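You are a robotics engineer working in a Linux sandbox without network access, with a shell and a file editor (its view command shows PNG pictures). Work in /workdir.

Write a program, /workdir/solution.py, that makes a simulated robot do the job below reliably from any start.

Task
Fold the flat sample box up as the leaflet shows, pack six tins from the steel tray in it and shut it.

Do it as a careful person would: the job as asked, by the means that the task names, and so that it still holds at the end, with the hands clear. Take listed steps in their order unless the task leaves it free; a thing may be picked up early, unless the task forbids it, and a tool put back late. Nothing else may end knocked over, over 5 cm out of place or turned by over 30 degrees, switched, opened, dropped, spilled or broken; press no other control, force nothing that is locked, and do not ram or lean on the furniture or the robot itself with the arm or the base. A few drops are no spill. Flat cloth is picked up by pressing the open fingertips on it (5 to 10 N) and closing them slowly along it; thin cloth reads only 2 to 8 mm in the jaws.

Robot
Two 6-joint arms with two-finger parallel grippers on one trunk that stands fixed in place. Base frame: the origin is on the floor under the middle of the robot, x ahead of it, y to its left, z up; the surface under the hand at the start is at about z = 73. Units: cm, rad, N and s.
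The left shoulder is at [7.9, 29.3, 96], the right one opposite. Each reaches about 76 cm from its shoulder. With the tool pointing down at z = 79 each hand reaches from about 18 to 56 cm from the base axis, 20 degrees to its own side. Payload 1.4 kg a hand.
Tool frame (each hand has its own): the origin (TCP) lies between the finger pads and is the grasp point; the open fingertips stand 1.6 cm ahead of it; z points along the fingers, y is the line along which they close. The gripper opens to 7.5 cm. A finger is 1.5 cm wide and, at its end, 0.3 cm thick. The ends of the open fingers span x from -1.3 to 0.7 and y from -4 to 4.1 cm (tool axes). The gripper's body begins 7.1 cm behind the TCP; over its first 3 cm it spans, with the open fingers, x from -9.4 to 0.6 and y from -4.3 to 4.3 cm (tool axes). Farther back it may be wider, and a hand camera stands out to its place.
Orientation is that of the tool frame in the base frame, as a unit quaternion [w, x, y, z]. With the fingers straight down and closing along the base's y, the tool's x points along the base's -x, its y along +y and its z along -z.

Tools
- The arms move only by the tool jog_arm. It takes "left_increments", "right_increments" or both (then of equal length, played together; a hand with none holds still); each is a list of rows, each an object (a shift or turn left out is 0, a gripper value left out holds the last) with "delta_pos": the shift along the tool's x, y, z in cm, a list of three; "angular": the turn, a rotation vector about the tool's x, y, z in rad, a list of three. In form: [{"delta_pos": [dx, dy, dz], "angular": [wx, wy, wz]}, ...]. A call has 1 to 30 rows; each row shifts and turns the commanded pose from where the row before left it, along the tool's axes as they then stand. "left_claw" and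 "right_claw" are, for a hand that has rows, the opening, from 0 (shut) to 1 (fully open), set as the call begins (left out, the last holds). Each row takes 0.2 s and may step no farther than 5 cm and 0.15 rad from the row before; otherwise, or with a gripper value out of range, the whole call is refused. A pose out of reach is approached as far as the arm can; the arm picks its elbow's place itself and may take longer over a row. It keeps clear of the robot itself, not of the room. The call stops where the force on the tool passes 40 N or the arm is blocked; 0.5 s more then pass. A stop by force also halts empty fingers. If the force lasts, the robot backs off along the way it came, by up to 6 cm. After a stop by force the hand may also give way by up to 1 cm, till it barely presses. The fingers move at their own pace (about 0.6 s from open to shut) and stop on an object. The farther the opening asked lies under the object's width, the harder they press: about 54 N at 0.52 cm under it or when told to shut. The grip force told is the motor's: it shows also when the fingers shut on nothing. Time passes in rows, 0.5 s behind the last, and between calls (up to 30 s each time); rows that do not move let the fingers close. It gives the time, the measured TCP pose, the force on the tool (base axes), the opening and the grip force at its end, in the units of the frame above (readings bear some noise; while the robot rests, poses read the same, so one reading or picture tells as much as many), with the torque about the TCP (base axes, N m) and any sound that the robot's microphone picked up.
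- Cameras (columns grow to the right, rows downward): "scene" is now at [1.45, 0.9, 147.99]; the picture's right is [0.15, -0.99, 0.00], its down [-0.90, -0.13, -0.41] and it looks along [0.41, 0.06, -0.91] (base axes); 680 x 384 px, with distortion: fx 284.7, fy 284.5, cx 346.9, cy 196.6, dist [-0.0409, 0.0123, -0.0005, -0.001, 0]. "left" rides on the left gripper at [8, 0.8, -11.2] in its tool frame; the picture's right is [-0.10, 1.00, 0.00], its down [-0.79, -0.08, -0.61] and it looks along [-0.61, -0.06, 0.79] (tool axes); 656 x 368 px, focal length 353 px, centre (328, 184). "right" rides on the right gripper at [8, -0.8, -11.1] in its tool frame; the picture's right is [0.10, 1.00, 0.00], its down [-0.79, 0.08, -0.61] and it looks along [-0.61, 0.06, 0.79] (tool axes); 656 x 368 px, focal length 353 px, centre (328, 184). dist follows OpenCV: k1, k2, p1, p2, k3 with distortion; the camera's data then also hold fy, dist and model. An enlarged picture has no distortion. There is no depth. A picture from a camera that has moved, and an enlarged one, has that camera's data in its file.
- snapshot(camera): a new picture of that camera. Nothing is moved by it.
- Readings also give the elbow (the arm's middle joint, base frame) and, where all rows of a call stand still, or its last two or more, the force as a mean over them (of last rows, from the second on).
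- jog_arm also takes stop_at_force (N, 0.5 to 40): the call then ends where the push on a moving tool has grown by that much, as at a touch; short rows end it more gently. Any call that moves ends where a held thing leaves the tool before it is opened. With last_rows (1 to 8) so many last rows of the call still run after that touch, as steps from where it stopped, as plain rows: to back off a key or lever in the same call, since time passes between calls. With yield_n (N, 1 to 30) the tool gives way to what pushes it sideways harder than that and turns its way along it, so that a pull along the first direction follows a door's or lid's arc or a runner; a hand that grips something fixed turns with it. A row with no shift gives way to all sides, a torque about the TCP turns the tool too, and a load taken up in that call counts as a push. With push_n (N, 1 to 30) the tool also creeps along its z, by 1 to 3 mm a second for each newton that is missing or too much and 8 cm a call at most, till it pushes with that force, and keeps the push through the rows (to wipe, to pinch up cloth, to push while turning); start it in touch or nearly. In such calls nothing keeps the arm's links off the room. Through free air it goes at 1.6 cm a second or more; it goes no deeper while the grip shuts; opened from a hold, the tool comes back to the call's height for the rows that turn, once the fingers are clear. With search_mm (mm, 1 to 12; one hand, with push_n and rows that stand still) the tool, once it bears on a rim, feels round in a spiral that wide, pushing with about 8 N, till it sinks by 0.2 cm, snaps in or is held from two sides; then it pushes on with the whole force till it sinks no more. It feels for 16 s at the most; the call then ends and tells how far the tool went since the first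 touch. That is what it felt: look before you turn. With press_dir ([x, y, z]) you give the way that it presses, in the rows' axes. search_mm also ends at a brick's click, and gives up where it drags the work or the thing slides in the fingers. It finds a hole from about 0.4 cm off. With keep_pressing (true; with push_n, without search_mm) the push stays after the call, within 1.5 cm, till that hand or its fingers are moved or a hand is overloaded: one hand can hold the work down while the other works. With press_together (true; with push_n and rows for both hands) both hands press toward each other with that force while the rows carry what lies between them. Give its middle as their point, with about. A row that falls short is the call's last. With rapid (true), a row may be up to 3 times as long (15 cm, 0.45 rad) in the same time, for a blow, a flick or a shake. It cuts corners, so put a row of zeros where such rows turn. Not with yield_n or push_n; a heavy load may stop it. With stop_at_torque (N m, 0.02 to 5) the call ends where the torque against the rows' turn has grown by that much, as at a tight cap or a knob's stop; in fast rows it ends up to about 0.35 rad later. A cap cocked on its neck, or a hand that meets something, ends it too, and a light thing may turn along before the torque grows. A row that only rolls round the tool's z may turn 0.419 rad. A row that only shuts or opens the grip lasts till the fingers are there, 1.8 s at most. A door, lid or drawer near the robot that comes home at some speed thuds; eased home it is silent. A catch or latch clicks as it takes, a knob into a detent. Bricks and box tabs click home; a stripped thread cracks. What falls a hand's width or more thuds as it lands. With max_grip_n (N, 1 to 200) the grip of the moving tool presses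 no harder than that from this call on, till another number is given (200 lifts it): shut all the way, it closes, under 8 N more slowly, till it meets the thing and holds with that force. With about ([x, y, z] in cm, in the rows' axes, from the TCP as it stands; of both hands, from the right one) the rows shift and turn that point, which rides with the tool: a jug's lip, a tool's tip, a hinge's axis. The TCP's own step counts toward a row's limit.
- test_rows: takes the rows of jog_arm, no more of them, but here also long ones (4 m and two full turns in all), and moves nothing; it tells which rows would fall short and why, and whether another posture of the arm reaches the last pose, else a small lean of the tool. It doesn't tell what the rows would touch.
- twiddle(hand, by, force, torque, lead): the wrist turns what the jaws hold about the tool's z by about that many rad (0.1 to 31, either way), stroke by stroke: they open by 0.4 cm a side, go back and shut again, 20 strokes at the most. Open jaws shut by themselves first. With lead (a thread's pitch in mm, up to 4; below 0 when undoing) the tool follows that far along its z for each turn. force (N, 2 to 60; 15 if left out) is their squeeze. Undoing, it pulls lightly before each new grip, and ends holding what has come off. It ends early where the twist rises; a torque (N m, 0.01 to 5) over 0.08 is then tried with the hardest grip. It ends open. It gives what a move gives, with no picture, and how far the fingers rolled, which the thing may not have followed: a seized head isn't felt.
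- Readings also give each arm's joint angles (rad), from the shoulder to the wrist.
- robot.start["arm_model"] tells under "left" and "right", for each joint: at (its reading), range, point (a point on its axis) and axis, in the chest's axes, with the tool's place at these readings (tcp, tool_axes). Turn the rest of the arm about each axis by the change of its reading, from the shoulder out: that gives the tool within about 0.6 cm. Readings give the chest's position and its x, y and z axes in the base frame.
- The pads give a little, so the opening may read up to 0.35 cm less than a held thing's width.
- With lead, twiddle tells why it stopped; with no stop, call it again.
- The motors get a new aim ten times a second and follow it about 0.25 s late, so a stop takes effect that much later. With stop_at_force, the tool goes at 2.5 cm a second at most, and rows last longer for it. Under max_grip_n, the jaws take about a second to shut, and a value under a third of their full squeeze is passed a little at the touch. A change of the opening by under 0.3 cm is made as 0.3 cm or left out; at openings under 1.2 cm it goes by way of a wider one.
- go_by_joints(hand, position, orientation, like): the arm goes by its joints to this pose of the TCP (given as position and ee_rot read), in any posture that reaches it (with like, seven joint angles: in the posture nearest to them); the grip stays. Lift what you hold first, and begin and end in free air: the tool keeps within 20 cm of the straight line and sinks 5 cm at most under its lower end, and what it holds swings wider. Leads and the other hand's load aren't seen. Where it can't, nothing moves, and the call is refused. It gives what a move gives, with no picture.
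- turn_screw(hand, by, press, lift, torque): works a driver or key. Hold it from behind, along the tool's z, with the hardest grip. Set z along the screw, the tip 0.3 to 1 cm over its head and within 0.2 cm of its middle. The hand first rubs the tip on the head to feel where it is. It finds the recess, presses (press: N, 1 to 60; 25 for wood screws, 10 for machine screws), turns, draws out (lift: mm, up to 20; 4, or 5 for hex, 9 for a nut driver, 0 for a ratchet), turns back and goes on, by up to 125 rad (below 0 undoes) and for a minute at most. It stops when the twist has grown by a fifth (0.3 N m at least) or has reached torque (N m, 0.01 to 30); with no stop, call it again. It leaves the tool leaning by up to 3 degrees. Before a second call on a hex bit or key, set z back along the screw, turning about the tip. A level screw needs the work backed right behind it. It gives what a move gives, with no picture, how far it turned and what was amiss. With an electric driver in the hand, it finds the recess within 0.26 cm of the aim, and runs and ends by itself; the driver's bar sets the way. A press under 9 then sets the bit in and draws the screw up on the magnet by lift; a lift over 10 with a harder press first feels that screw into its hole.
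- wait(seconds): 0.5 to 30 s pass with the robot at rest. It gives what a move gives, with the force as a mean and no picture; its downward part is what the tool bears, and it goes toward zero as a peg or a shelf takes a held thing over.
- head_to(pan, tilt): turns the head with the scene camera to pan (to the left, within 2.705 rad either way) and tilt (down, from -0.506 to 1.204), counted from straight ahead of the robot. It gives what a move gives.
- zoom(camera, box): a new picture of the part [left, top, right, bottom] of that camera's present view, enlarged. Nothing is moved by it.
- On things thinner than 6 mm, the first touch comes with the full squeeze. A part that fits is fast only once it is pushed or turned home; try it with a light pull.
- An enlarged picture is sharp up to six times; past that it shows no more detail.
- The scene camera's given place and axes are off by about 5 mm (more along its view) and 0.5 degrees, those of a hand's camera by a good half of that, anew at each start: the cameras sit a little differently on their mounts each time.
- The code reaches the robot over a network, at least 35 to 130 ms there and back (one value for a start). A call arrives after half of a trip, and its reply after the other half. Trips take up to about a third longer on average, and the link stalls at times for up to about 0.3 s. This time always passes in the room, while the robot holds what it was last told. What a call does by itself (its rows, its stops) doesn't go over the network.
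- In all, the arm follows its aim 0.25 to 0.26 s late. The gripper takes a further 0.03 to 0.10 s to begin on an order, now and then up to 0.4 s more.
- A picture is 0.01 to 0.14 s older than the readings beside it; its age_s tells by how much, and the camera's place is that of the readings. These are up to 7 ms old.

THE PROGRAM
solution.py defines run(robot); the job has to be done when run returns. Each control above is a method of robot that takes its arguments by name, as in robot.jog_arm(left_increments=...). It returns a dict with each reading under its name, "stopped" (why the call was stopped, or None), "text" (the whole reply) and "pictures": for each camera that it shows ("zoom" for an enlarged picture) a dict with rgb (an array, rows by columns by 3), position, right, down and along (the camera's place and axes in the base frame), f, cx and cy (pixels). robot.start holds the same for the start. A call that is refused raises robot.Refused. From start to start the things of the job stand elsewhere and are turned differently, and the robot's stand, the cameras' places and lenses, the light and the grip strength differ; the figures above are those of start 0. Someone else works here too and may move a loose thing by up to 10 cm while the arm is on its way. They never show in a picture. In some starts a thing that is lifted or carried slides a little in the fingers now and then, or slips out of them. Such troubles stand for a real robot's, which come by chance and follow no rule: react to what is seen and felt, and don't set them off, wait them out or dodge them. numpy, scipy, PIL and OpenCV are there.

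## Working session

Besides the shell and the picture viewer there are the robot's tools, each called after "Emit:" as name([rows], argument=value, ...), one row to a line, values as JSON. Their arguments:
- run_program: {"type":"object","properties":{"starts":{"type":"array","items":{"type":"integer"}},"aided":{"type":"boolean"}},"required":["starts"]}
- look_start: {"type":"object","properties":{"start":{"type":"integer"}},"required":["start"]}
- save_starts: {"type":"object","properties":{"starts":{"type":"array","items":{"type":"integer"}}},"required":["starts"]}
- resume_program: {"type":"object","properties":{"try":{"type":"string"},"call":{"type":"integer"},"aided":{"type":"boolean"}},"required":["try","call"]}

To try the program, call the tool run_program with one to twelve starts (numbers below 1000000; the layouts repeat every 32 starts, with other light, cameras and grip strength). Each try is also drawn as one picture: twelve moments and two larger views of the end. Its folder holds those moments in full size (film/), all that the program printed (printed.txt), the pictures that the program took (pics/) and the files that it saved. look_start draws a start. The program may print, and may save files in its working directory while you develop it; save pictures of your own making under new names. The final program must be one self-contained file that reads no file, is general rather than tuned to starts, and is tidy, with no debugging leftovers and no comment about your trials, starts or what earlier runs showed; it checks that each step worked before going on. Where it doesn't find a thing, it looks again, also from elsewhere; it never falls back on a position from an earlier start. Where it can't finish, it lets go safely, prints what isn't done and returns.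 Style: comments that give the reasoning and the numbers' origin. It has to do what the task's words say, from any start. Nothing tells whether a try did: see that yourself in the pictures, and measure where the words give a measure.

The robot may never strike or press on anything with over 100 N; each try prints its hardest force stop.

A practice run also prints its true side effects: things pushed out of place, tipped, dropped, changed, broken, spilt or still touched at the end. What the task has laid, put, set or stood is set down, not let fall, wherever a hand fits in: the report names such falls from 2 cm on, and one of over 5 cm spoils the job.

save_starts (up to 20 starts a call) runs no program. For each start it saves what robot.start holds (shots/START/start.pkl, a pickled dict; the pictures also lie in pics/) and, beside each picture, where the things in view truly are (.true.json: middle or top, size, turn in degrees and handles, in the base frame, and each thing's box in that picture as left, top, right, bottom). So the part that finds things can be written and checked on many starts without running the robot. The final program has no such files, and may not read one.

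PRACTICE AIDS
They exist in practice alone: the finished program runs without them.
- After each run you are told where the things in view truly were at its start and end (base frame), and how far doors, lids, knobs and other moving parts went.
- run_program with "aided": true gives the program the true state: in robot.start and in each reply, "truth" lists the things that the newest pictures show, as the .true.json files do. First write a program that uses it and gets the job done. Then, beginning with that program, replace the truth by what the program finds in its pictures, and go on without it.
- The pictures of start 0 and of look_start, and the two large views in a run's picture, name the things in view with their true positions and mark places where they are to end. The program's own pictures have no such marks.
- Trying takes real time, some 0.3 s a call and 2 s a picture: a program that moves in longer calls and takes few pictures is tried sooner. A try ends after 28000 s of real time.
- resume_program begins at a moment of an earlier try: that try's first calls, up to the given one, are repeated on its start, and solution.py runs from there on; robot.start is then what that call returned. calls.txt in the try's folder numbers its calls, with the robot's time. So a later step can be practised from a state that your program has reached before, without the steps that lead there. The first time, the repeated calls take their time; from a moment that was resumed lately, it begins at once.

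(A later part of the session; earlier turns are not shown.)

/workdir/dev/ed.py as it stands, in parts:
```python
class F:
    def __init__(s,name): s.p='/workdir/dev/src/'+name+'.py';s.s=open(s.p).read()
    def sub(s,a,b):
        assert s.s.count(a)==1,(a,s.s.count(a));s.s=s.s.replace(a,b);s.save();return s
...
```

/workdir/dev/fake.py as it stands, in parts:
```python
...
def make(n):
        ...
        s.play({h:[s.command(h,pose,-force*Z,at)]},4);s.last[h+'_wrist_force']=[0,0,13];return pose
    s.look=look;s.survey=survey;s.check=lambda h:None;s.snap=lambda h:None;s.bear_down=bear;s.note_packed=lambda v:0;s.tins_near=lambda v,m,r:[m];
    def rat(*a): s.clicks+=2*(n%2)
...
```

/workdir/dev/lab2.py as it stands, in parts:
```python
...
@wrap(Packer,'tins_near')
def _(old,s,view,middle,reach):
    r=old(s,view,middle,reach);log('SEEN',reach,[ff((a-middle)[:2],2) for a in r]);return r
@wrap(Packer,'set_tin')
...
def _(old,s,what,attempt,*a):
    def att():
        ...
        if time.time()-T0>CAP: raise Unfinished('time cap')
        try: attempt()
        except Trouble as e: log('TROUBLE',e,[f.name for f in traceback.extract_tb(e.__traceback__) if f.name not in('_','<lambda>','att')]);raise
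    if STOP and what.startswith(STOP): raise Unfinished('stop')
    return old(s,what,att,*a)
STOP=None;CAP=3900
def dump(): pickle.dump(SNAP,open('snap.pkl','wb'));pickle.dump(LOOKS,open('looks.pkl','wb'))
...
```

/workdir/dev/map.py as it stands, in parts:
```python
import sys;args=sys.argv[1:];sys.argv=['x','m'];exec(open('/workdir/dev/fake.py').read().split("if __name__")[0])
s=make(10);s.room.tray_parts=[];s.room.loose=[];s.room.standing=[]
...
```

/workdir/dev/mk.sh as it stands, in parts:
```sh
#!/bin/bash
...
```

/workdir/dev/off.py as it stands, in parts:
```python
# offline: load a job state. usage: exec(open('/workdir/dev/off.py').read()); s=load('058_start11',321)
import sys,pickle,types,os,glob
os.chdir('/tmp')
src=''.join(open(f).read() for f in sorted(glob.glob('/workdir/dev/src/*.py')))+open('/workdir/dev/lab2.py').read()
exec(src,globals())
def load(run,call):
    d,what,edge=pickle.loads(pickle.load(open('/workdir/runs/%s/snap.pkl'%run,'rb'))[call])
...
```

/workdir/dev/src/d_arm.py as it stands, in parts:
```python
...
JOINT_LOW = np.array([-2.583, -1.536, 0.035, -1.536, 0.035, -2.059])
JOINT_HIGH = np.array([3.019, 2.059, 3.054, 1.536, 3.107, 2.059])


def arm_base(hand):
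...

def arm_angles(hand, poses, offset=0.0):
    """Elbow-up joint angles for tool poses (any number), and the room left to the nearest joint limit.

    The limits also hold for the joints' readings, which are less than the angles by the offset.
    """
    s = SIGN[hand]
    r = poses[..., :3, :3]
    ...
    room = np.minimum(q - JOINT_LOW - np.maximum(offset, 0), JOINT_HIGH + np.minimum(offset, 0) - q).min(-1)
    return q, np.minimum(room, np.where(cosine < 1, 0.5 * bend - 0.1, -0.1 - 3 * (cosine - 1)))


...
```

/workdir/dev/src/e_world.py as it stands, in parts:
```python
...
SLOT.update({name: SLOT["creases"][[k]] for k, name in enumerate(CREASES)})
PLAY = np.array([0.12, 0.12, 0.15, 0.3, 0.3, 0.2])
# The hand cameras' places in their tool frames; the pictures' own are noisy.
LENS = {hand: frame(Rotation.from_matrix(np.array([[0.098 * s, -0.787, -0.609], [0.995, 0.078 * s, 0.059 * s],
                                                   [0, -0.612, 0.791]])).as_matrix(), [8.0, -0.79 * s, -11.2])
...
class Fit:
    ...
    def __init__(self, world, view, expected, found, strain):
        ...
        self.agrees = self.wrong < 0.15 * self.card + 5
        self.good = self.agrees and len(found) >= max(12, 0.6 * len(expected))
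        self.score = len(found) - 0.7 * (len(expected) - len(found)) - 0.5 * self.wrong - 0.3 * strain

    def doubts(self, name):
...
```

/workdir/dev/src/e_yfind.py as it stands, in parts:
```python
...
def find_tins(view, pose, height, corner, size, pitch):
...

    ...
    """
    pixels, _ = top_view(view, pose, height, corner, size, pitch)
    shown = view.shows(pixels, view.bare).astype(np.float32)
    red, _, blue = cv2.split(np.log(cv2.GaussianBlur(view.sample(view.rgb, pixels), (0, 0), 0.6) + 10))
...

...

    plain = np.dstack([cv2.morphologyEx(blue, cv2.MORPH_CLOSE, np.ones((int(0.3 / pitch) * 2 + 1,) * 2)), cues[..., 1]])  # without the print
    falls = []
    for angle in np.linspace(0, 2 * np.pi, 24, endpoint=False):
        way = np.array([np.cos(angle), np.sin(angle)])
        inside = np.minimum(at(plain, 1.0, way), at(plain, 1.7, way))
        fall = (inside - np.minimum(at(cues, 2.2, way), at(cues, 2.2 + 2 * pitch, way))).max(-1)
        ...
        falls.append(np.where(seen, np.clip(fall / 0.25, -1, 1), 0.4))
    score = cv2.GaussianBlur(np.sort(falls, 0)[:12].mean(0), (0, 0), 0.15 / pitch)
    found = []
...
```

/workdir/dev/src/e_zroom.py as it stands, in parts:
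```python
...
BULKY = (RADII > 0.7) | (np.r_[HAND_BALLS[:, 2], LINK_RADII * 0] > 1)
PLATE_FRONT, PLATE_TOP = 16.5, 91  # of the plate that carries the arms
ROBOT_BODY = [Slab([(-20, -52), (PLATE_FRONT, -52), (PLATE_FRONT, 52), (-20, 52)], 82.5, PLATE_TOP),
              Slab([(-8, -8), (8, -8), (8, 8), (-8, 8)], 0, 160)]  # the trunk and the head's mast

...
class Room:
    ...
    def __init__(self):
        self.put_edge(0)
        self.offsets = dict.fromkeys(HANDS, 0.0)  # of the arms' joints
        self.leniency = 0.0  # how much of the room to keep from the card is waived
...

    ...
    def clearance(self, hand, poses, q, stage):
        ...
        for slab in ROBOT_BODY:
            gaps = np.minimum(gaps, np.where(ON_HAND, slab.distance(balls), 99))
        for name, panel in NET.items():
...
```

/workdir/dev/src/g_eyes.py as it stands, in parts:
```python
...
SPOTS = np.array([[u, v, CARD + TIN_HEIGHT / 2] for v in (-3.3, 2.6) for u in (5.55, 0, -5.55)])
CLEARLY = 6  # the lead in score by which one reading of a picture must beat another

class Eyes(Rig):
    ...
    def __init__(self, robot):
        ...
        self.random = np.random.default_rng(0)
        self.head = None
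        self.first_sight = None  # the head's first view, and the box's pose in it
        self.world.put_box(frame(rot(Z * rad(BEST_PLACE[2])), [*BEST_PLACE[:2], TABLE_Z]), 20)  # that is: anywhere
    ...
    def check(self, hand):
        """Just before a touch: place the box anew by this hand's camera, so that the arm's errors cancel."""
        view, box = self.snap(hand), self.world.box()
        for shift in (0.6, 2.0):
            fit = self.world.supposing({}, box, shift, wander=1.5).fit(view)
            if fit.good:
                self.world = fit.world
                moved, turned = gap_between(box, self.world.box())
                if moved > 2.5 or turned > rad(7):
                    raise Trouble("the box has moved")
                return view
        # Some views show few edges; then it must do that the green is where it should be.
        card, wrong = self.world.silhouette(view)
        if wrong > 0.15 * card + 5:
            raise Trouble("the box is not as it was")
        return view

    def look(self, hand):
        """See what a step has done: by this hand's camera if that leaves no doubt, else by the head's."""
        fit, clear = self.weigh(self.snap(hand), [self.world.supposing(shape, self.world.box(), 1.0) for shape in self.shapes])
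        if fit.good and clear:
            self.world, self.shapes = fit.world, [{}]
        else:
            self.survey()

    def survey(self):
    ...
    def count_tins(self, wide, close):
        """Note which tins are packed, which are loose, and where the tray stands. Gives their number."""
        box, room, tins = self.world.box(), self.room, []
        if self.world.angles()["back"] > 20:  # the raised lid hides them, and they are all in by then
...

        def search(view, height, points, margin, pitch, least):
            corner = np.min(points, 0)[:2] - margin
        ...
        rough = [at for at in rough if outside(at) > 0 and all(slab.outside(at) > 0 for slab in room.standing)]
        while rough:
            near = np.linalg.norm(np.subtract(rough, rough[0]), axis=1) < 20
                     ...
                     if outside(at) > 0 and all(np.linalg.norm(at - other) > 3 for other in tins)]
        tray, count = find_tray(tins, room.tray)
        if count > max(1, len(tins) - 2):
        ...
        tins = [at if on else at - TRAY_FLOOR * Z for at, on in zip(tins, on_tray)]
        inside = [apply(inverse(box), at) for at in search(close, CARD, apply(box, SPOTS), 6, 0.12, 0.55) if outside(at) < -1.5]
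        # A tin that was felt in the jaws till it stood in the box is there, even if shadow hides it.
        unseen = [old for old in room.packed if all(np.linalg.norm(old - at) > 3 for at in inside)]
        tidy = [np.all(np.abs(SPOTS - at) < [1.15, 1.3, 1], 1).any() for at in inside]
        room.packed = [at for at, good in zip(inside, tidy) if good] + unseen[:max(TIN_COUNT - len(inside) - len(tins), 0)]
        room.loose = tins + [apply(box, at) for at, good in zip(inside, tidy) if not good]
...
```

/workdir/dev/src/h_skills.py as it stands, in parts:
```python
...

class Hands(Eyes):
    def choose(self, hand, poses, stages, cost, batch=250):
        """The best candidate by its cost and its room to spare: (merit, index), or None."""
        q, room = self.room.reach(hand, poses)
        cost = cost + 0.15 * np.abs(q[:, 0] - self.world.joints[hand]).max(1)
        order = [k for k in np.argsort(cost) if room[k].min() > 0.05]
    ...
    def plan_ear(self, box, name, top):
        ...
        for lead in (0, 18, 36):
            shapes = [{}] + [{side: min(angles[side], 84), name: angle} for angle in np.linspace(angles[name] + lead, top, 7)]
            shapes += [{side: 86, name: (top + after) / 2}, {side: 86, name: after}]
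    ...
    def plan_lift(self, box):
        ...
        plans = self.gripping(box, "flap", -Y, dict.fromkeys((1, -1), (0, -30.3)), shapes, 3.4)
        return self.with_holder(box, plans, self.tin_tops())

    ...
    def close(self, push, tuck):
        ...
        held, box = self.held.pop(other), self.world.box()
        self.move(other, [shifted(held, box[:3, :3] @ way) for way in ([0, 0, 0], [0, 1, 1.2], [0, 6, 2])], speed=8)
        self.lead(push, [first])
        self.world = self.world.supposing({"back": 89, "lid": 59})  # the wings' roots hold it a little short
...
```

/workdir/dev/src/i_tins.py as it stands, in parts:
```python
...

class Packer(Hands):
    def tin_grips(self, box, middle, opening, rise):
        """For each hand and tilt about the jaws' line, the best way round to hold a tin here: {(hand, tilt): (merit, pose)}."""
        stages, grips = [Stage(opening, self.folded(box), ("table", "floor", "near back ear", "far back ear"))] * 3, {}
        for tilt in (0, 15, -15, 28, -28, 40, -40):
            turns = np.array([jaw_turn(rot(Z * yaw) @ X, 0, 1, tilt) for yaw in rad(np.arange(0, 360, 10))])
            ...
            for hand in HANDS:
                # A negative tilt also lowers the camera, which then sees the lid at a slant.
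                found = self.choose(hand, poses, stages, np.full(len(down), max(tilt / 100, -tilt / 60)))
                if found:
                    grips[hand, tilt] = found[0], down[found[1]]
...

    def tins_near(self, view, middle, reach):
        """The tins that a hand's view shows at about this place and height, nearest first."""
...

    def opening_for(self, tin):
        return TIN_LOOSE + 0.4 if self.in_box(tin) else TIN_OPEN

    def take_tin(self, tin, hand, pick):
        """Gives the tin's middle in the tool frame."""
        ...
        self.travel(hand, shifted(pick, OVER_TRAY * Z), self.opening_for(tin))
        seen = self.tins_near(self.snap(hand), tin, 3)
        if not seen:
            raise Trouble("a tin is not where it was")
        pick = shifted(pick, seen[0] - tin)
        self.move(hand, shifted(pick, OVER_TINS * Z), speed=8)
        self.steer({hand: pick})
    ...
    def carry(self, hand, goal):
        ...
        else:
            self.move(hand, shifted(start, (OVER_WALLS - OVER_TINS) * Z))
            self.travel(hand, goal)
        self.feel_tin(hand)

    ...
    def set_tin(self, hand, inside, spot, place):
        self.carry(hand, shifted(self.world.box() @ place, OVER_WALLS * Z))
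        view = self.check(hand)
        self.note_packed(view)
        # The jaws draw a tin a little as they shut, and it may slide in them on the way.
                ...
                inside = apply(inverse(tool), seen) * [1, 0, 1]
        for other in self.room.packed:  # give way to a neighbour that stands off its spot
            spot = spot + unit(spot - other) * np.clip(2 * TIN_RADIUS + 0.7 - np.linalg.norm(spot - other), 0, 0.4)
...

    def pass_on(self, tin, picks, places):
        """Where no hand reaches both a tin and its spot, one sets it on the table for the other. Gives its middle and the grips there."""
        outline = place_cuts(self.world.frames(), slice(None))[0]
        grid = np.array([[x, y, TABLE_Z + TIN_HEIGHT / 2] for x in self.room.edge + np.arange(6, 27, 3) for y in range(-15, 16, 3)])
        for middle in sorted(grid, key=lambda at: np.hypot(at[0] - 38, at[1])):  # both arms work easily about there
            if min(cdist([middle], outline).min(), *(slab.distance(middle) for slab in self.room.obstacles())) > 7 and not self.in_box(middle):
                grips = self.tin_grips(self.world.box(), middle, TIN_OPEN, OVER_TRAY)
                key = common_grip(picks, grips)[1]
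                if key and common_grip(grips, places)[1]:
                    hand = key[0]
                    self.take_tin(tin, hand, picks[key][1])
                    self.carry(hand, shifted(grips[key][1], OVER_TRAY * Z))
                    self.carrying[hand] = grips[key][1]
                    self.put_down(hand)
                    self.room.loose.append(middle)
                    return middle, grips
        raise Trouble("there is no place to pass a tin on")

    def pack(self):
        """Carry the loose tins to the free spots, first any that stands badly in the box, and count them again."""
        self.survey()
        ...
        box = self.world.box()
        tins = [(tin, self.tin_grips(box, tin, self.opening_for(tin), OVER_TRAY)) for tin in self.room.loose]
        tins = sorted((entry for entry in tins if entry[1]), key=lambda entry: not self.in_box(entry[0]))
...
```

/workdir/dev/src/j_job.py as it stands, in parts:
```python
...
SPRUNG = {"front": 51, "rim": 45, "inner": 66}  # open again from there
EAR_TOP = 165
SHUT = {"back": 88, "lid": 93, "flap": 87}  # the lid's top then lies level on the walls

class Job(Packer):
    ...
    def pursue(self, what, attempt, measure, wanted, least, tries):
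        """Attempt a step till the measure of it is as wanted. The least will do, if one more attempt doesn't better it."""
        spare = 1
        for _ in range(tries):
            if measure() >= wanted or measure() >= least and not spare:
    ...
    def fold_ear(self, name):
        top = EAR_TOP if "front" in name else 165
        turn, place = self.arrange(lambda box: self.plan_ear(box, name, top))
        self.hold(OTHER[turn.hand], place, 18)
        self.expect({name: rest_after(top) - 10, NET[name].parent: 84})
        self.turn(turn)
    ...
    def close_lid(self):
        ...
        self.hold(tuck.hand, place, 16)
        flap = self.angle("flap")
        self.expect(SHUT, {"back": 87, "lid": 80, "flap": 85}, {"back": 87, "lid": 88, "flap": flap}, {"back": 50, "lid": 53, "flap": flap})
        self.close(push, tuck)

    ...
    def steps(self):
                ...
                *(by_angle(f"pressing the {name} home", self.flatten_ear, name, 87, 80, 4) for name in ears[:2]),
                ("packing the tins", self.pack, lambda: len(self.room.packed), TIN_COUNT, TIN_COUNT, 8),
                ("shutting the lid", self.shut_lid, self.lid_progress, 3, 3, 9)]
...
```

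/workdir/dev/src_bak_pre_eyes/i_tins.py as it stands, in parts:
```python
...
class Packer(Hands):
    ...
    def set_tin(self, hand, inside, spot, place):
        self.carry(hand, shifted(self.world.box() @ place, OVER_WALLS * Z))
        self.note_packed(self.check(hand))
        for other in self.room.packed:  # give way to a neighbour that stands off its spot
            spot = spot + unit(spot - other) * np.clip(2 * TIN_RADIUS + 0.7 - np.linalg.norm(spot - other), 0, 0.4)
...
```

```bash
cd /workdir; cat > dev/t.py <<'EOF'
exec(open('/workdir/dev/ed.py').read())
d=F('d_arm')
d.sub('def arm_angles(hand, poses, offset=0.0):','def arm_angles(hand, poses, offset=np.zeros(6)):')
d.sub('''less than the angles by the offset.
    """''','''less than the angles by the offset.
    An elbow bent by less than 0.35 rad counts as at its limit: the robot's reckoning of force fails there.
    """''')
d.sub('0.5 * bend - 0.1, -0.1 - 3 * (cosine - 1)))','0.5 * (bend - max(offset[2], 0)) - 0.125, -0.2 - 3 * (cosine - 1)))')
r=F('e_zroom')
r.sub('dict.fromkeys(HANDS, 0.0)  # of the arms','dict.fromkeys(HANDS, np.zeros(6))  # of the arms')
r.sub("np.where(ON_HAND, slab.distance(balls), 99))","np.where(ON_HAND, slab.distance(balls) - BODY_MARGIN, 99))")
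r.sub('''PLATE_FRONT, PLATE_TOP = 16.5, 91  # of the plate that carries the arms
''','''PLATE_FRONT, PLATE_TOP = 16.5, 91  # of the plate that carries the arms
BODY_MARGIN = 1.7
''')
w=F('e_world')
w.sub('''PLAY = np.array([0.12, 0.12, 0.15, 0.3, 0.3, 0.2])
''','''PLAY = np.array([0.12, 0.12, 0.15, 0.3, 0.3, 0.2])
SLACK = np.array([0.5, 1, 1.5, 2, 1, 1])  # what the play now and then comes to
''')
w.sub('''        self.good = self.agrees and len(found) >= max(12, 0.6 * len(expected))
''','''        self.good = self.agrees and len(found) >= max(12, 0.6 * len(expected))
        self.sure = self.good and len(found) >= 0.8 * len(expected)
''')
g=F('g_eyes')
g.cut('        view, box = self.snap(hand), self.world.box()\n','    def look(self','''        view, box = self.snap(hand), self.world.box()
        usual, slack, nudged = (self.world.supposing({}, box, shift, wander=1.5) for shift in (0.6, 0.3, 2.0))
        fit = usual.fit(view)
        if not fit.sure:  # the arm may be farther off than usual, or the box, unless it is held
            slack.doubt(hand + "_play", SLACK)
            others = [world.fit(view) for world in ([slack] if self.held else [slack, nudged])]
            fit = max(fit, *others, key=lambda fit: (fit.good, fit.score))
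        if fit.good:
            self.world = fit.world
            moved, turned = gap_between(box, self.world.box())
            if moved > 2.5 or turned > rad(7):
                raise Trouble("the box has moved")
            return view
        # Some views show few edges; then it must do that the green is about where it should be.
        card, wrong = self.world.silhouette(view)
        if wrong > (0.3 if self.held else 0.15) * card + 6:
            raise Trouble("the box is not as it was")
        return view

''')
g.cut('        def search(view, height','        tray, count = find_tray','''        def free(at):  # the leaflet's white may look like a label
            return outside(at) > 0 and all(slab.outside(at) > 3 for slab in room.standing)

        def search(view, height, points, margin, pitch):
            corner = np.min(points, 0)[:2] - margin
            return find_tins(view, self.world.camera(view), TABLE_Z + height + TIN_HEIGHT, corner, np.max(points, 0)[:2] + margin - corner, pitch)

        inside = [apply(inverse(box), at) for at, score in search(close, CARD, apply(box, SPOTS), 6, 0.12) if score > CLEAR_LID and outside(at) < -1.5]
        # The wide view misses tins in shadow, so the tray and the places where tins stood are enlarged in any case.
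        rough = [*([] if room.tray is None else apply(room.tray, TRAY_SLOTS)), *room.loose]
        margin = 6 if rough and self.head == HEAD_POSES[0] else 16  # the tins on the tray stand up to 15 cm apart
        rough = list(filter(free, rough + [at for at, _ in search(wide, TRAY_FLOOR, [[room.edge, -60], [75, 50]], 0, 0.2)]))
        while rough and len(inside) + len(found) < TIN_COUNT + (room.tray is None):
            near = np.linalg.norm(np.subtract(rough, rough[0]), axis=1) < 20
            group, rough = np.array(rough)[near], list(np.array(rough)[~near])
            view = self.zoom(wide, np.vstack([group + margin * way for way in (X, -X, Y, -Y)]))
            found += [(at, score) for at, score in search(view, TRAY_FLOOR, group, margin + 3, 0.12)
                      if score > CLEAR_LID and free(at) and all(np.linalg.norm(at - other) > 3 for other, _ in found)]
        tins = [at for at, _ in sorted(found, key=lambda entry: -entry[1])[:max(TIN_COUNT - len(inside), 0)]]
''')
g.sub('box, room, tins = self.world.box(), self.room, []','box, room, found = self.world.box(), self.room, []')
g.sub('''        inside = [apply(inverse(box), at) for at in search(close, CARD, apply(box, SPOTS), 6, 0.12, 0.55) if outside(at) < -1.5]
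''','')
g.sub('''        tidy = [np.all(np.abs(SPOTS - at) < [1.15, 1.3, 1], 1).any() for at in inside]
''','''        # A tin must leave room for the wings and the flap, and till the last is in, for its neighbours.
        tidy = [np.all(np.abs(SPOTS - at if tins else np.clip(at, SPOTS.min(0), SPOTS.max(0)) - [at]) < [1.15, 1.3, 1], 1).any() for at in inside]
''')
g.sub('''CLEARLY = 6 ''','''CLEAR_LID = 0.55  # the score from which a round patch is taken for a tin
CLEARLY = 6 ''')
g.sub('''        self.head = None
''','''        self.setbacks = 0  # how many attempts in a row have failed
        self.head = None
''')
y=F('e_yfind')
y.sub('''    falls = []
    for angle in np.linspace(0, 2 * np.pi, 24, endpoint=False):
        way = np.array([np.cos(angle), np.sin(angle)])
''','''    falls, sight = [], unit(grid.mean((0, 1)) - pose[:3, 3])
    for way in np.array([(np.cos(angle), np.sin(angle)) for angle in rad(np.arange(0, 360, 15))]):
        if way @ sight[:2] > 0.68:  # at a slant the far rim is too thin to show
            continue
''')
y.sub('''    pixels, _ = top_view(view, pose, height, corner, size, pitch)
    shown = view''','''    pixels, grid = top_view(view, pose, height, corner, size, pitch)
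    shown = view''')
y.sub('np.sort(falls, 0)[:12].mean(0)','np.sort(falls, 0)[:len(falls) // 2].mean(0)')
h=F('h_skills')
h.sub('''class Hands(Eyes):
    def choose''','''class Hands(Eyes):
    whim = np.zeros(6)  # a cost per radian of each joint, by which a step that keeps failing is done another way

    def choose''')
h.sub("cost = cost + 0.15 * np.abs(q[:, 0] - self.world.joints[hand]).max(1)","cost = cost + 0.15 * np.abs(q[:, 0] - self.world.joints[hand]).max(1) + (q[:, 0] - MID_RANGE) @ self.whim")
d.sub('''JOINT_HIGH = np.array([3.019, 2.059, 3.054, 1.536, 3.107, 2.059])
''','''JOINT_HIGH = np.array([3.019, 2.059, 3.054, 1.536, 3.107, 2.059])
MID_RANGE = (JOINT_LOW + JOINT_HIGH) / 2
''')
h.sub("{side: min(angles[side], 84), name: angle}","{side: np.clip(angles[side], 79, 84), name: angle}")
h.sub('''        return self.with_holder(box, plans, self.tin_tops())''','''        for plan in filter(None, plans):  # the chain of panels is kept taut, or it would buckle at the lid's crease
            plan.poses[3:-2, :3, 3] += 0.6 * unit((plan.poses[3:-2, :3, 3] - NET["back"].pivot) * [0, 1, 1])
        return self.with_holder(box, plans, self.tin_tops())''')
h.sub('''        self.move(other, [shifted(held, box[:3, :3] @ way) for way in ([0, 0, 0], [0, 1, 1.2], [0, 6, 2])], speed=8)
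''','''        rise = TABLE_Z + WALL_HEIGHT + 1.4 - apply(held, TIP * Z)[2]  # a fingertip that has slipped inside would hook the wall
        self.move(other, [shifted(held, box[:3, :3] @ way) for way in ([0, 0, 0], [0, 0.4, rise], [0, 1, rise], [0, 6, rise + 0.6])], speed=8)
''')
t=F('i_tins')
t.sub('''        stages, grips = [Stage(opening, self.folded(box), ("table", "floor", "near back ear", "far back ear"))] * 3, {}
''','''        sprung = {name: self.angle(name) - 12 for name in ("near back ear", "far back ear")}  # they give that much and come back
        stages, grips = [Stage(opening, self.folded(box, **sprung), ("table", "floor"))] * 3, {}
''')
t.sub('''                # A negative tilt also lowers the camera, which then sees the lid at a slant.
                found = self.choose(hand, poses, stages, np.full(len(down), max(tilt / 100, -tilt / 60)))
''','''                # A stretched arm is less true. A negative tilt lowers the camera, which then sees the lid at a slant.
                bend = self.room.reach(hand, poses)[0][..., 2].min(1) - FOREARM_BEND
                cost = np.where(bend > 0.55, 1.5 * np.maximum(0.8 - bend, 0), np.inf) + max(tilt / 100, -tilt / 60)
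                found = self.choose(hand, poses, stages, cost)
''')
t.cut('    def tins_near','    def opening_for','''    def tins_near(self, view, middle, reach, rises=(0,)):
        """The tins that a hand's view shows at about this place, nearest first.

        The arm's errors may put their lids higher by one of these rises; at the right one they look their true size.
        """
        def search(rise):
            return find_tins(view, self.world.camera(view), middle[2] + rise + TIN_HEIGHT / 2, middle[:2] - reach - 3, [2 * reach + 6] * 2, 0.1)

        weights = [np.exp(max([0] + [score for _, score in search(rise)]) / 0.04) for rise in rises]
        found = search(np.average(rises, weights=weights))
        return sorted((at for at, score in found if score > CLEAR_LID), key=lambda at: np.linalg.norm(at - middle))

''')
t.sub('''        seen = self.tins_near(self.snap(hand), tin, 3)
        if not seen:
            raise Trouble("a tin is not where it was")
        pick = shifted(pick, seen[0] - tin)
''','''        seen = self.tins_near(self.snap(hand), tin, 8, (-0.4, 0, 0.4, 0.8, 1.2))
        # The arm's errors shift all tins alike. One that someone has moved may now stand too close to another.
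        shifts = [at - other for at in seen[1:] for other in self.room.loose if other is not tin and np.linalg.norm(at - other) < 2.5]
        allowed = (0.9 if shifts else 2.2) + 0.4 * self.setbacks
        if not seen or np.linalg.norm(seen[0] - tin - np.median(shifts or [0], 0)) > min(allowed, 3):
            raise Trouble("a tin is not where it was")
        pick = shifted(pick, seen[0] - tin)
''')
t.sub('''            self.move(hand, shifted(start, (OVER_WALLS - OVER_TINS) * Z))
            self.travel(hand, goal)
''','''            inward = unit((arm_base(hand) - start[:3, 3]) * [1, 1, 0])
            ends = [shifted(start, (OVER_WALLS - OVER_TINS) * Z + share * inward) for share in (0, 1.5, 3)]
            self.move(hand, max(ends, key=lambda end: min(self.room.reach(hand, end)[1], 0.1)))
            self.travel(hand, goal)
''')
t.cut('        view = self.check(hand)\n','        for other in self.room.packed:  # give','''        self.note_packed(self.check(hand))
''')
t.cut('    def pass_on','    def pack(self)','''    def pass_on(self, tin, picks, places):
        """One hand sets a tin on the table for the other, if that can then pack it upright. Gives its middle and the grips there."""
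        outline = place_cuts(self.world.frames(), slice(None))[0]
        grid = np.array([[x, y, TABLE_Z + TIN_HEIGHT / 2] for x in self.room.edge + np.arange(6, 27, 3) for y in range(-15, 16, 3)])
        free = (at for at in sorted(grid, key=lambda at: np.hypot(at[0] - 38, at[1]))  # both arms work easily about there
                if min(cdist([at], outline).min(), *(slab.distance(at) for slab in self.room.obstacles())) > 7 and not self.in_box(at))
        for middle in islice(free, 12):
            grips = self.tin_grips(self.world.box(), middle, TIN_OPEN, OVER_TRAY)
            key = common_grip(picks, grips)[1]
            if key and common_grip(grips, upright(places))[1]:
                hand = key[0]
                self.take_tin(tin, hand, picks[key][1])
                self.carry(hand, shifted(grips[key][1], OVER_TRAY * Z))
                self.carrying[hand] = grips[key][1]
                self.put_down(hand)
                self.room.loose.append(middle)
                return middle, grips
        return tin, picks

''')
t.sub('''class Packer(Hands):''','''def upright(grips):
    """The grips that are tilted least; steeper ones set a tin down a centimetre off its spot."""
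    most = max(15, min(abs(tilt) for _, tilt in grips))
    return {key: grip for key, grip in grips.items() if abs(key[1]) <= most}


class Packer(Hands):''')
t.cut('        tins = [(tin, self.tin_grips','        self.survey()\n',"""        tins = [(tin, self.pick_grips(box, tin)) for tin in self.room.loose]
        tins = sorted((entry for entry in tins if entry[1]), key=lambda entry: not self.in_box(entry[0]))
        if not tins:
            raise Trouble("no loose tin is within reach")
        merits = [[common_grip(picks, upright(places))[0] for _, places in spots] for _, picks in tins]
        for n, k in zip(*linear_sum_assignment(merits, maximize=True)):
            (tin, picks), (spot, places) = tins[n], spots[k]
            if not common_grip(picks, upright(places))[1]:
                tin, picks = self.pass_on(tin, picks, places)
            key = common_grip(picks, upright(places))[1] or common_grip(picks, places)[1]
            if not key:
                raise Trouble("no hand reaches both a tin and its spot")
            self.set_tin(key[0], self.take_tin(tin, key[0], picks[key][1]), spot, inverse(box) @ places[key][1])
            self.setbacks = 0
""")
t.sub('''    def take_tin(self''','''    def pick_grips(self, box, tin):
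        """The grips to take a tin with. For one that stands badly in the box, the fingers may have to brush the card."""
        for self.room.leniency in (0, 0.5, 1):
            grips = self.tin_grips(box, tin, self.opening_for(tin), OVER_TRAY)
            if grips:
                break
        self.room.leniency = 0
        return grips

    def take_tin(self''')
j=F('j_job')
j.sub('''                attempt()
                spare -= enough
            except Trouble as trouble:
                print(f"While {what}: {trouble}.")
''','''                self.whim = self.random.normal(0, 0.25 * np.clip(self.setbacks - 1, 0, 2), 6)
                attempt()
                spare, self.setbacks = spare - enough, 0
            except Trouble as trouble:
                print(f"While {what}: {trouble}.")
                self.setbacks += 1
''')
j.sub('        spare = 1\n','        spare, self.setbacks = 1, 0\n')
j.sub('EAR_TOP = 165\n','')
j.sub('''        top = EAR_TOP if "front" in name else 165
        turn, place = self.arrange(lambda box: self.plan_ear(box, name, top))''','''        turn, place = self.arrange(lambda box: self.plan_ear(box, name, EAR_TOP))''')
j.sub('rest_after(top) - 10, NET','rest_after(EAR_TOP) - 10, NET')
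j.sub('''SHUT = {"back": 88''','''EAR_TOP = 165  # from there an ear springs back to about 80 degrees
SHUT = {"back": 88''')
j.cut('        flap = self.angle("flap")\n        self.expect(SHUT,','        self.close(push, tuck)','''        # Short of shut, the lid either hangs by its wings with the flap in or out, or springs back with the back wall.
        flap, now = self.angle("flap"), {name: self.angle(name) for name in SHUT}
        self.shapes = [SHUT, *({"back": 87, "lid": lid, "flap": bent} for lid in (86, 75, 60) for bent in (85, flap)),
                       *({"back": 47, "lid": lid, "flap": flap} for lid in (8, 21, 34, 48)), now]
''')
j.sub('TIN_COUNT, TIN_COUNT, 8)','TIN_COUNT, TIN_COUNT, 14)')
import re
p='/workdir/dev/lab2.py';s=open(p).read()
s=s.replace('''def _(old,s,view,middle,reach):
    r=old(s,view,middle,reach);log('SEEN',reach,[ff((a-middle)[:2],2) for a in r]);return r''','''def _(old,s,view,middle,reach,*k):
    r=old(s,view,middle,reach,*k);log('SEEN',reach,[ff(a-middle,2) for a in r]);return r''');open(p,'w').write(s)
p='/workdir/dev/fake.py';s=open(p).read();s=s.replace('lambda v,m,r:[m]','lambda v,m,r,*k:[m]');open(p,'w').write(s)
p='/workdir/dev/off.py';s=open(p).read();s=s.replace("def load(run","Job.setbacks=0\ndef load(run");open(p,'w').write(s)
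EOF
python3 dev/t.py; dev/mk.sh; sed -n '/def count_tins/,/def calibrate/p' dev/src/g_eyes.py; sed -n '/def pack(self)/,$p' dev/src/i_tins.py
```

```text
    def count_tins(self, wide, close):
        """Note which tins are packed, which are loose, and where the tray stands. Gives their number."""
        box, room, found = self.world.box(), self.room, []
        if self.world.angles()["back"] > 20:  # the raised lid hides them, and they are all in by then
            return TIN_COUNT

        def outside(at):
            return NET["floor"].outside(apply(inverse(box), at))

        def free(at):  # the leaflet's white may look like a label
            return outside(at) > 0 and all(slab.outside(at) > 3 for slab in room.standing)

        def search(view, height, points, margin, pitch):
            corner = np.min(points, 0)[:2] - margin
            return find_tins(view, self.world.camera(view), TABLE_Z + height + TIN_HEIGHT, corner, np.max(points, 0)[:2] + margin - corner, pitch)

        inside = [apply(inverse(box), at) for at, score in search(close, CARD, apply(box, SPOTS), 6, 0.12) if score > CLEAR_LID and outside(at) < -1.5]
        # The wide view misses tins in shadow, so the tray and the places where tins stood are enlarged in any case.
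        rough = [*([] if room.tray is None else apply(room.tray, TRAY_SLOTS)), *room.loose]
        margin = 6 if rough and self.head == HEAD_POSES[0] else 16  # the tins on the tray stand up to 15 cm apart
        rough = list(filter(free, rough + [at for at, _ in search(wide, TRAY_FLOOR, [[room.edge, -60], [75, 50]], 0, 0.2)]))
        while rough and len(inside) + len(found) < TIN_COUNT + (room.tray is None):
            near = np.linalg.norm(np.subtract(rough, rough[0]), axis=1) < 20
            group, rough = np.array(rough)[near], list(np.array(rough)[~near])
            view = self.zoom(wide, np.vstack([group + margin * way for way in (X, -X, Y, -Y)]))
            found += [(at, score) for at, score in search(view, TRAY_FLOOR, group, margin + 3, 0.12)
                      if score > CLEAR_LID and free(at) and all(np.linalg.norm(at - other) > 3 for other, _ in found)]
        tins = [at for at, _ in sorted(found, key=lambda entry: -entry[1])[:max(TIN_COUNT - len(inside), 0)]]
        tray, count = find_tray(tins, room.tray)
        if count > max(1, len(tins) - 2):
            room.put_tray(tray)
        on_tray = [bool(room.tray_parts) and room.tray_parts[0].outside(at) < 0 for at in tins]
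        tins = [at if on else at - TRAY_FLOOR * Z for at, on in zip(tins, on_tray)]
        # A tin that was felt in the jaws till it stood in the box is there, even if shadow hides it.
        unseen = [old for old in room.packed if all(np.linalg.norm(old - at) > 3 for at in inside)]
        # A tin must leave room for the wings and the flap, and till the last is in, for its neighbours.
        tidy = [np.all(np.abs(SPOTS - at if tins else np.clip(at, SPOTS.min(0), SPOTS.max(0)) - [at]) < [1.15, 1.3, 1], 1).any() for at in inside]
        room.packed = [at for at, good in zip(inside, tidy) if good] + unseen[:max(TIN_COUNT - len(inside) - len(tins), 0)]
        room.loose = tins + [apply(box, at) for at, good in zip(inside, tidy) if not good]
        return len(room.packed) + len(room.loose)

    def calibrate(self, hand):
    def pack(self):
        """Carry the loose tins to the free spots, first any that stands badly in the box, and count them again."""
        self.survey()
        spots = self.arrange(self.plan_spots)
        box = self.world.box()
        tins = [(tin, self.pick_grips(box, tin)) for tin in self.room.loose]
        tins = sorted((entry for entry in tins if entry[1]), key=lambda entry: not self.in_box(entry[0]))
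        if not tins:
            raise Trouble("no loose tin is within reach")
        merits = [[common_grip(picks, upright(places))[0] for _, places in spots] for _, picks in tins]
        for n, k in zip(*linear_sum_assignment(merits, maximize=True)):
            (tin, picks), (spot, places) = tins[n], spots[k]
            if not common_grip(picks, upright(places))[1]:
                tin, picks = self.pass_on(tin, picks, places)
            key = common_grip(picks, upright(places))[1] or common_grip(picks, places)[1]
            if not key:
                raise Trouble("no hand reaches both a tin and its spot")
            self.set_tin(key[0], self.take_tin(tin, key[0], picks[key][1]), spot, inverse(box) @ places[key][1])
            self.setbacks = 0
        self.survey()
```

```bash
cd /workdir; cat > dev/t.py <<'EOF'
exec(open('/workdir/dev/ed.py').read())
g=F('g_eyes')
g.cut('        inside = [apply(inverse(box), at) for at, score in search(close','        # The wide view misses','''        def tidy(at):
            """A tin must leave room for the wings and the flap and, till the last is in, for its neighbours."""
            spot = SPOTS[cdist([at], SPOTS).argmin()] if tins else np.clip(at, SPOTS.min(0), SPOTS.max(0))
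            return np.all(np.abs(spot - at)[:2] < [1.15, 1.3])

        found = [(at, score) for at, score in search(close, CARD, apply(box, SPOTS), 6, 0.12) if outside(at) < -1.8]
''')
g.sub('box, room, found = self.world.box(), self.room, []','box, room = self.world.box(), self.room')
g.sub('while rough and len(inside) + len(found) < TIN_COUNT + (room.tray is None):','while rough:')
g.sub('if score > CLEAR_LID and free(at) and all(','if free(at) and all(')
g.sub('''        tins = [at for at, _ in sorted(found, key=lambda entry: -entry[1])[:max(TIN_COUNT - len(inside), 0)]]
''','''        found = [at for at, score in sorted(found, key=lambda entry: -entry[1])[:TIN_COUNT] if score > CLEAR_LID]
        tins, inside = [at for at in found if outside(at) > 0], [apply(inverse(box), at) for at in found if outside(at) < 0]
''')
g.cut('        # A tin must leave room for the wings and the flap, and till','        return len(room.packed)','''        room.packed = list(filter(tidy, inside)) + unseen[:TIN_COUNT - len(found)]
        room.loose = tins + [apply(box, at) for at in inside if not tidy(at)]
''')
g.sub('''        self.setbacks = 0  # how many attempts in a row have failed
''','')
h=F('h_skills')
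h.sub('''    whim = np.zeros(6)  # a cost per radian of each joint, by which a step that keeps failing is done another way
''','''    """The plans for handling the card, and how they are carried out."""

    def __init__(self, robot):
        super().__init__(robot)
        self.setbacks = 0  # how many attempts in a row have failed
        self.whim = np.zeros(6)  # a cost per radian of each joint, by which a step that keeps failing is done another way
''')
p='/workdir/dev/off.py';s=open(p).read();s=s.replace("Job.setbacks=0\n","Job.setbacks=0;Job.whim=np.zeros(6)\n");open(p,'w').write(s)
EOF
python3 dev/t.py; dev/mk.sh
cat > dev/t.py <<'EOF'
exec(open('/workdir/dev/off.py').read())
import re
for run in sys.argv[1:]:
    lines=open('/workdir/runs/%s/log.txt'%run).read().split('\n');tin=None
    for l in lines:
        if 'PLAN take' in l: tin=np.array(list(map(float,l.split()[4].split(','))));info=l.split()[3][0]+' tilt %d'%deg(np.arccos(-float(l.split()[6].split(',')[2])))
        if ' SEEN 3' in l:
            c=int(l.split()[0]);s,v,img,T=look_at(run,c);rises=(-0.8,-0.4,0,0.4,0.8,1.2);t=time.time()
            sc=[max([0]+[k for _,k in find_tins(v,s.world.camera(v),tin[2]+r+1.1,tin[:2]-11,[22,22],0.1)]) for r in rises]
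            seen=s.tins_near(v,tin,8,(-0.4,0,0.4,0.8,1.2));own=min(s.room.loose,key=lambda o:np.linalg.norm(o-tin))
            shifts=[at-o for at in seen[1:] for o in s.room.loose if o is not own and np.linalg.norm(at-o)<2.5]
            print(run[4:],c,info,'bend %.2f'%(s.world.joints[v.camera][2]-.24),ff(sc,2),'old',l.split('SEEN 3')[1][:16],'new',ff(seen[0]-tin,2) if seen else None,len(shifts),'rel %.2f'%np.linalg.norm(seen[0]-tin-np.median(shifts or [0],0)) if seen else '',flush=True)
EOF
(OMP_NUM_THREADS=1 python3 dev/t.py 066_start1 066_start11 066_start12 066_start15 > /tmp/a.txt & OMP_NUM_THREADS=1 python3 dev/t.py 066_start3 066_start7 066_start8 066_start28 > /tmp/b.txt; wait); cat /tmp/a.txt /tmp/b.txt | sed 's/start//' | cut -c1-130
```

```text
1 753 r tilt 28 bend 0.46 0.91,0.96,0.99,0.99,0.98,0.95 old  ['0.17,-0.13'] new 0.00,-0.47,0.35 2 rel 0.30
1 767 l tilt 0 bend 1.18 0.92,0.96,0.98,0.98,0.96,0.93 old  ['0.44,-0.46'] new 0.32,-0.28,0.29 1 rel 0.30
1 779 r tilt 0 bend 1.02 0.92,0.96,0.98,0.98,0.98,0.95 old  ['-0.15,0.36'] new -0.20,0.18,0.36 0 rel 0.45
1 793 l tilt 0 bend 0.70 0.92,0.95,0.97,0.97,0.96,0.92 old  ['0.37,-0.49'] new 0.25,-0.65,0.28 1 rel 0.37
1 805 r tilt 0 bend 1.01 0.89,0.94,0.97,0.98,0.97,0.95 old  ['-0.04,0.34'] new -0.24,0.24,0.43 0 rel 0.55
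1 819 l tilt 0 bend 0.83 0.94,0.97,0.97,0.97,0.95,0.90 old  ['0.39,-0.56'] new 0.39,-0.59,0.17 0 rel 0.73
1 831 r tilt 14 bend 1.40 0.86,0.90,0.93,0.93,0.91,0.86 old  ['-0.27,0.37'] new -0.33,0.13,0.26 0 rel 0.44
1 845 l tilt 0 bend 1.79 0.93,0.96,0.96,0.95,0.91,0.85 old  ['0.44,-0.33'] new 0.37,-0.39,0.08 0 rel 0.54
1 857 r tilt 0 bend 1.03 0.90,0.95,0.98,0.98,0.97,0.94 old  ['-0.05,0.30'] new -0.20,0.25,0.37 0 rel 0.49
1 871 l tilt 0 bend 1.33 0.92,0.95,0.96,0.95,0.91,0.82 old  ['0.45,-0.45'] new 0.48,-0.45,0.07 0 rel 0.66
1 883 r tilt 0 bend 1.03 0.89,0.95,0.97,0.98,0.97,0.93 old  ['-0.25,0.11'] new -0.46,0.06,0.35 0 rel 0.58
11 612 r tilt 28 bend 0.32 0.65,0.82,0.91,0.95,0.96,0.91 old  ['0.43,0.55'] new 0.04,-0.04,0.60 2 rel 0.08
11 626 r tilt 28 bend 0.37 0.69,0.68,0.79,0.89,0.93,0.90 old  ['0.30,1.12'] new 0.04,0.08,0.80 2 rel 0.15
11 644 r tilt 28 bend 0.32 0.65,0.77,0.86,0.92,0.96,0.95 old  ['0.17,0.81'] new -0.12,-0.19,0.85 2 rel 0.01
11 662 r tilt 39 bend 0.36 0.55,0.59,0.69,0.81,0.85,0.85 old  [] new 3.51,5.74,0.90 2 rel 6.80
11 673 r tilt 39 bend 0.40 0.61,0.61,0.70,0.81,0.93,0.93 old  [] new 0.33,-0.73,0.98 3 rel 0.10
11 684 r tilt 39 bend 0.43 0.61,0.63,0.70,0.89,0.95,0.94 old  [] new 0.31,-0.73,0.90 3 rel 0.07
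11 717 r tilt 39 bend 0.41 0.58,0.60,0.73,0.87,0.96,0.95 old  [] new 0.28,-0.66,0.92 3 rel 0.10
11 750 r tilt 39 bend 0.43 0.58,0.63,0.72,0.87,0.96,0.95 old  [] new 0.33,-0.83,0.94 3 rel 0.15
11 761 r tilt 39 bend 0.41 0.57,0.59,0.65,0.77,0.86,0.92 old  [] new 3.43,4.98,1.12 2 rel 6.53
12 629 r tilt 14 bend 0.46 0.82,0.88,0.90,0.90,0.87,0.82 old  ['-0.73,0.20'] new -0.80,0.20,0.23 0 rel 0.86
12 642 r tilt 39 bend 0.42 0.59,0.56,0.60,0.59,0.59,0.57 old  [] new 0.61,5.58,0.37 0 rel 5.62
12 653 r tilt 39 bend 0.41 0.71,0.83,0.92,0.98,0.99,0.95 old  ['-0.22,1.36'] new -0.39,0.06,0.65 2 rel 0.04
12 667 l tilt 28 bend 0.83 0.93,0.97,0.99,0.98,0.95,0.87 old  ['0.00,-1.05'] new -0.20,-0.96,0.14 0 rel 0.99
12 687 r tilt 28 bend 0.34 0.73,0.84,0.93,0.97,0.99,0.98 old  ['-0.16,1.20'] new -0.60,0.33,0.77 0 rel 1.03
12 711 r tilt 39 bend 0.90 0.53,0.64,0.80,0.90,0.96,0.94 old  ['-0.12,1.98'] new -0.70,0.29,0.87 1 rel 0.26
12 725 l tilt 14 bend 0.32 0.89,0.92,0.93,0.91,0.89,0.83 old  ['1.27,-1.40'] new 1.25,-1.40,0.11 1 rel 0.29
12 738 l tilt 14 bend 0.34 0.90,0.92,0.92,0.90,0.85,0.79 old  ['0.97,-1.60'] new 1.00,-1.63,0.02 1 rel 0.22
12 757 l tilt 14 bend 0.32 0.82,0.87,0.92,0.92,0.89,0.86 old  ['0.95,-1.54'] new 1.05,-1.45,0.31 1 rel 0.15
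12 771 l tilt 14 bend 0.33 0.80,0.85,0.88,0.89,0.84,0.78 old  ['1.00,-1.50'] new 1.06,-1.41,0.23 1 rel 0.23
12 785 l tilt 14 bend 0.32 0.82,0.87,0.91,0.92,0.90,0.85 old  ['1.05,-1.38'] new 1.15,-1.35,0.34 1 rel 0.08
15 604 r tilt 28 bend 0.41 0.78,0.90,0.96,0.99,0.99,0.98 old  ['-1.81,3.08'] new -2.11,2.33,0.62 3 rel 3.25
15 618 l tilt 0 bend 0.42 0.94,0.97,0.98,0.98,0.96,0.91 old  ['-0.36,0.21'] new -0.42,0.35,0.23 0 rel 0.59
15 630 r tilt 0 bend 1.13 0.90,0.94,0.97,0.98,0.98,0.97 old  ['-0.45,0.50'] new -0.30,0.22,0.51 0 rel 0.63
15 643 r tilt 39 bend 0.34 0.74,0.86,0.95,0.98,0.97,0.89 old  ['-0.55,0.25'] new -0.74,-0.64,0.48 1 rel 0.33
15 656 r tilt 28 bend 0.54 0.73,0.80,0.86,0.83,0.74,0.60 old  ['-0.83,0.49'] new -0.74,0.38,0.09 0 rel 0.84
15 669 r tilt 28 bend 0.50 0.77,0.87,0.95,0.98,0.96,0.90 old  ['-0.55,0.51'] new -0.46,-0.12,0.45 0 rel 0.65
15 683 l tilt 0 bend 1.56 0.94,0.95,0.95,0.94,0.88,0.80 old  ['-0.44,-0.04'] new -0.45,-0.07,0.02 0 rel 0.46
15 695 r tilt 0 bend 1.14 0.91,0.95,0.97,0.98,0.98,0.96 old  ['-0.07,0.19'] new -0.28,0.25,0.43 0 rel 0.57
3 692 l tilt 28 bend 0.63 0.79,0.93,0.97,0.98,0.96,0.90 old  ['-0.01,-0.44'] new -0.44,-0.44,0.33 0 rel 0.70
3 705 r tilt 14 bend 1.14 0.78,0.88,0.95,0.98,0.99,0.98 old  ['-0.46,0.83'] new 0.01,0.39,0.66 0 rel 0.77
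3 720 l tilt 0 bend 0.40 0.90,0.95,0.97,0.98,0.97,0.93 old  ['0.04,-0.32'] new -0.04,-0.48,0.35 0 rel 0.59
3 733 r tilt 0 bend 0.86 0.88,0.94,0.97,0.98,0.97,0.95 old  ['-0.05,0.15'] new -0.21,0.09,0.45 0 rel 0.51
3 747 l tilt 0 bend 1.07 0.80,0.82,0.80,0.76,0.69,0.58 old  ['1.24,0.11'] new 1.23,0.03,-0.14 0 rel 1.24
3 760 l tilt 28 bend 1.25 0.77,0.89,0.93,0.94,0.93,0.89 old  ['0.12,-0.09'] new -0.26,-0.33,0.39 1 rel 0.22
3 773 l tilt 39 bend 0.73 0.81,0.85,0.88,0.76,0.57,0.00 old  ['-1.18,-0.40'] new -0.99,-0.37,-0.11 0 rel 1.07
3 785 r tilt 0 bend 0.83 0.82,0.90,0.95,0.97,0.97,0.95 old  ['0.85,0.70'] new 0.58,0.58,0.55 0 rel 0.99
3 799 l tilt 14 bend 0.41 0.90,0.92,0.91,0.86,0.79,0.65 old  ['0.29,-0.19'] new 0.25,-0.20,-0.12 1 rel 0.11
3 812 r tilt 14 bend 1.26 0.85,0.92,0.96,0.97,0.96,0.92 old  ['0.24,0.86'] new 0.24,0.48,0.42 0 rel 0.68
3 826 l tilt 0 bend 0.63 0.79,0.82,0.79,0.70,0.58,0.00 old  ['0.20,-0.53'] new 0.17,-0.40,-0.26 0 rel 0.51
3 838 r tilt 14 bend 1.20 0.84,0.92,0.96,0.98,0.98,0.96 old  ['-0.11,0.76'] new 0.06,0.31,0.50 0 rel 0.60
7 681 r tilt 28 bend 0.52 0.72,0.84,0.93,0.98,0.99,0.98 old  ['0.13,0.41'] new -0.03,-0.51,0.72 2 rel 0.22
7 694 r tilt 39 bend 0.30 0.67,0.79,0.92,0.98,0.99,0.97 old  ['0.39,0.43'] new -0.18,-0.79,0.72 3 rel 0.24
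7 709 l tilt 28 bend 0.78 0.93,0.97,0.99,0.97,0.92,0.81 old  ['-0.65,0.03'] new -0.69,0.06,0.05 0 rel 0.69
7 721 r tilt 0 bend 1.14 0.83,0.91,0.95,0.98,0.98,0.97 old  ['0.05,0.21'] new 0.15,-0.10,0.62 0 rel 0.64
7 735 l tilt 0 bend 0.82 0.92,0.96,0.97,0.96,0.95,0.90 old  ['-0.06,-0.04'] new -0.11,0.05,0.21 1 rel 0.14
7 747 r tilt 14 bend 1.40 0.88,0.94,0.97,0.98,0.98,0.96 old  ['0.17,0.55'] new -0.01,0.19,0.47 0 rel 0.51
7 760 r tilt 28 bend 0.28 0.65,0.77,0.89,0.96,0.97,0.95 old  ['0.25,0.61'] new -0.14,-0.27,0.74 0 rel 0.80
7 775 l tilt 0 bend 0.32 0.79,0.80,0.79,0.78,0.69,0.58 old  ['0.05,-0.06'] new 0.05,-0.05,-0.02 0 rel 0.07
7 788 r tilt 0 bend 1.20 0.84,0.92,0.96,0.98,0.98,0.97 old  ['-0.25,0.19'] new -0.12,-0.10,0.59 0 rel 0.61
7 809 r tilt 14 bend 1.74 0.92,0.96,0.99,0.99,1.00,0.99 old  ['0.06,-0.14'] new 0.05,-0.47,0.50 0 rel 0.69
7 822 r tilt 0 bend 1.06 0.91,0.95,0.97,0.98,0.98,0.96 old  ['0.40,-0.02'] new 0.12,-0.08,0.45 0 rel 0.47
8 724 r tilt 39 bend 0.70 0.70,0.88,0.97,0.99,0.98,0.91 old  ['0.03,-0.05'] new -0.52,-0.67,0.46 3 rel 0.41
8 739 l tilt 14 bend 0.36 0.68,0.77,0.87,0.94,0.97,0.98 old  ['1.19,0.04'] new 0.49,-0.00,0.89 0 rel 1.02
8 753 r tilt 28 bend 0.23 0.72,0.86,0.94,0.98,0.98,0.96 old  ['0.25,0.43'] new -0.11,-0.27,0.64 3 rel 0.26
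8 773 l tilt 0 bend 1.45 0.96,0.98,0.98,0.97,0.94,0.89 old  ['-0.50,0.26'] new -0.55,0.30,0.12 1 rel 0.09
8 785 r tilt 14 bend 1.15 0.90,0.96,0.98,0.99,0.99,0.97 old  ['0.65,0.55'] new 0.83,0.25,0.47 0 rel 0.99
8 799 r tilt 39 bend 0.44 0.62,0.81,0.94,0.98,0.99,0.95 old  ['-0.24,0.66'] new -0.20,-0.50,0.62 2 rel 0.43
8 813 l tilt 0 bend 0.35 0.80,0.81,0.82,0.76,0.71,0.54 old  ['0.50,-0.07'] new 0.51,-0.11,-0.07 0 rel 0.53
8 833 l tilt 14 bend 0.59 0.92,0.91,0.87,0.80,0.69,0.58 old  ['-0.55,0.09'] new -0.61,0.11,-0.27 0 rel 0.68
8 845 r tilt 0 bend 0.85 0.86,0.92,0.94,0.94,0.92,0.88 old  ['2.56,-0.44'] new 2.35,-0.45,0.27 0 rel 2.41
8 862 r tilt 0 bend 0.46 0.89,0.94,0.97,0.98,0.97,0.94 old  ['0.30,0.05'] new 0.35,-0.12,0.39 0 rel 0.54
8 876 l tilt 0 bend 1.04 0.96,0.97,0.95,0.91,0.81,0.68 old  ['-0.54,0.55'] new -0.46,0.46,-0.15 0 rel 0.67
8 888 r tilt 28 bend 1.63 0.70,0.84,0.92,0.95,0.91,0.82 old  ['0.83,0.33'] new 0.37,-0.05,0.38 0 rel 0.53
8 903 l tilt 0 bend 1.52 0.87,0.82,0.79,0.65,0.52,0.50 old  ['-0.53,0.10'] new -0.53,0.20,-0.28 0 rel 0.63
8 915 r tilt 28 bend 1.65 0.73,0.85,0.92,0.92,0.88,0.78 old  ['0.64,0.26'] new 0.26,0.02,0.28 0 rel 0.38
28 623 r tilt 0 bend 0.70 0.82,0.83,0.83,0.79,0.71,0.56 old  ['-0.10,0.20'] new -0.20,0.20,-0.09 1 rel 0.23
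28 637 r tilt 28 bend 0.41 0.78,0.89,0.96,0.97,0.96,0.92 old  ['-0.15,0.45'] new -0.24,-0.05,0.44 0 rel 0.50
28 650 r tilt 0 bend 0.44 0.00,0.00,0.00,0.00,0.00,0.00 old  [] new None 0 
28 662 r tilt 14 bend 0.29 0.86,0.87,0.87,0.81,0.69,0.55 old  ['0.09,0.07'] new 0.13,0.10,-0.14 0 rel 0.21
28 675 r tilt 28 bend 0.80 0.76,0.85,0.91,0.91,0.85,0.76 old  ['-0.11,0.57'] new -0.10,0.20,0.20 0 rel 0.30
28 688 r tilt 28 bend 0.32 0.72,0.83,0.88,0.89,0.86,0.77 old  ['-0.02,0.46'] new -0.21,0.18,0.30 1 rel 0.10
28 701 r tilt 39 bend 0.50 0.64,0.77,0.89,0.95,0.94,0.86 old  ['-0.07,0.79'] new -0.23,-0.28,0.53 0 rel 0.64
```

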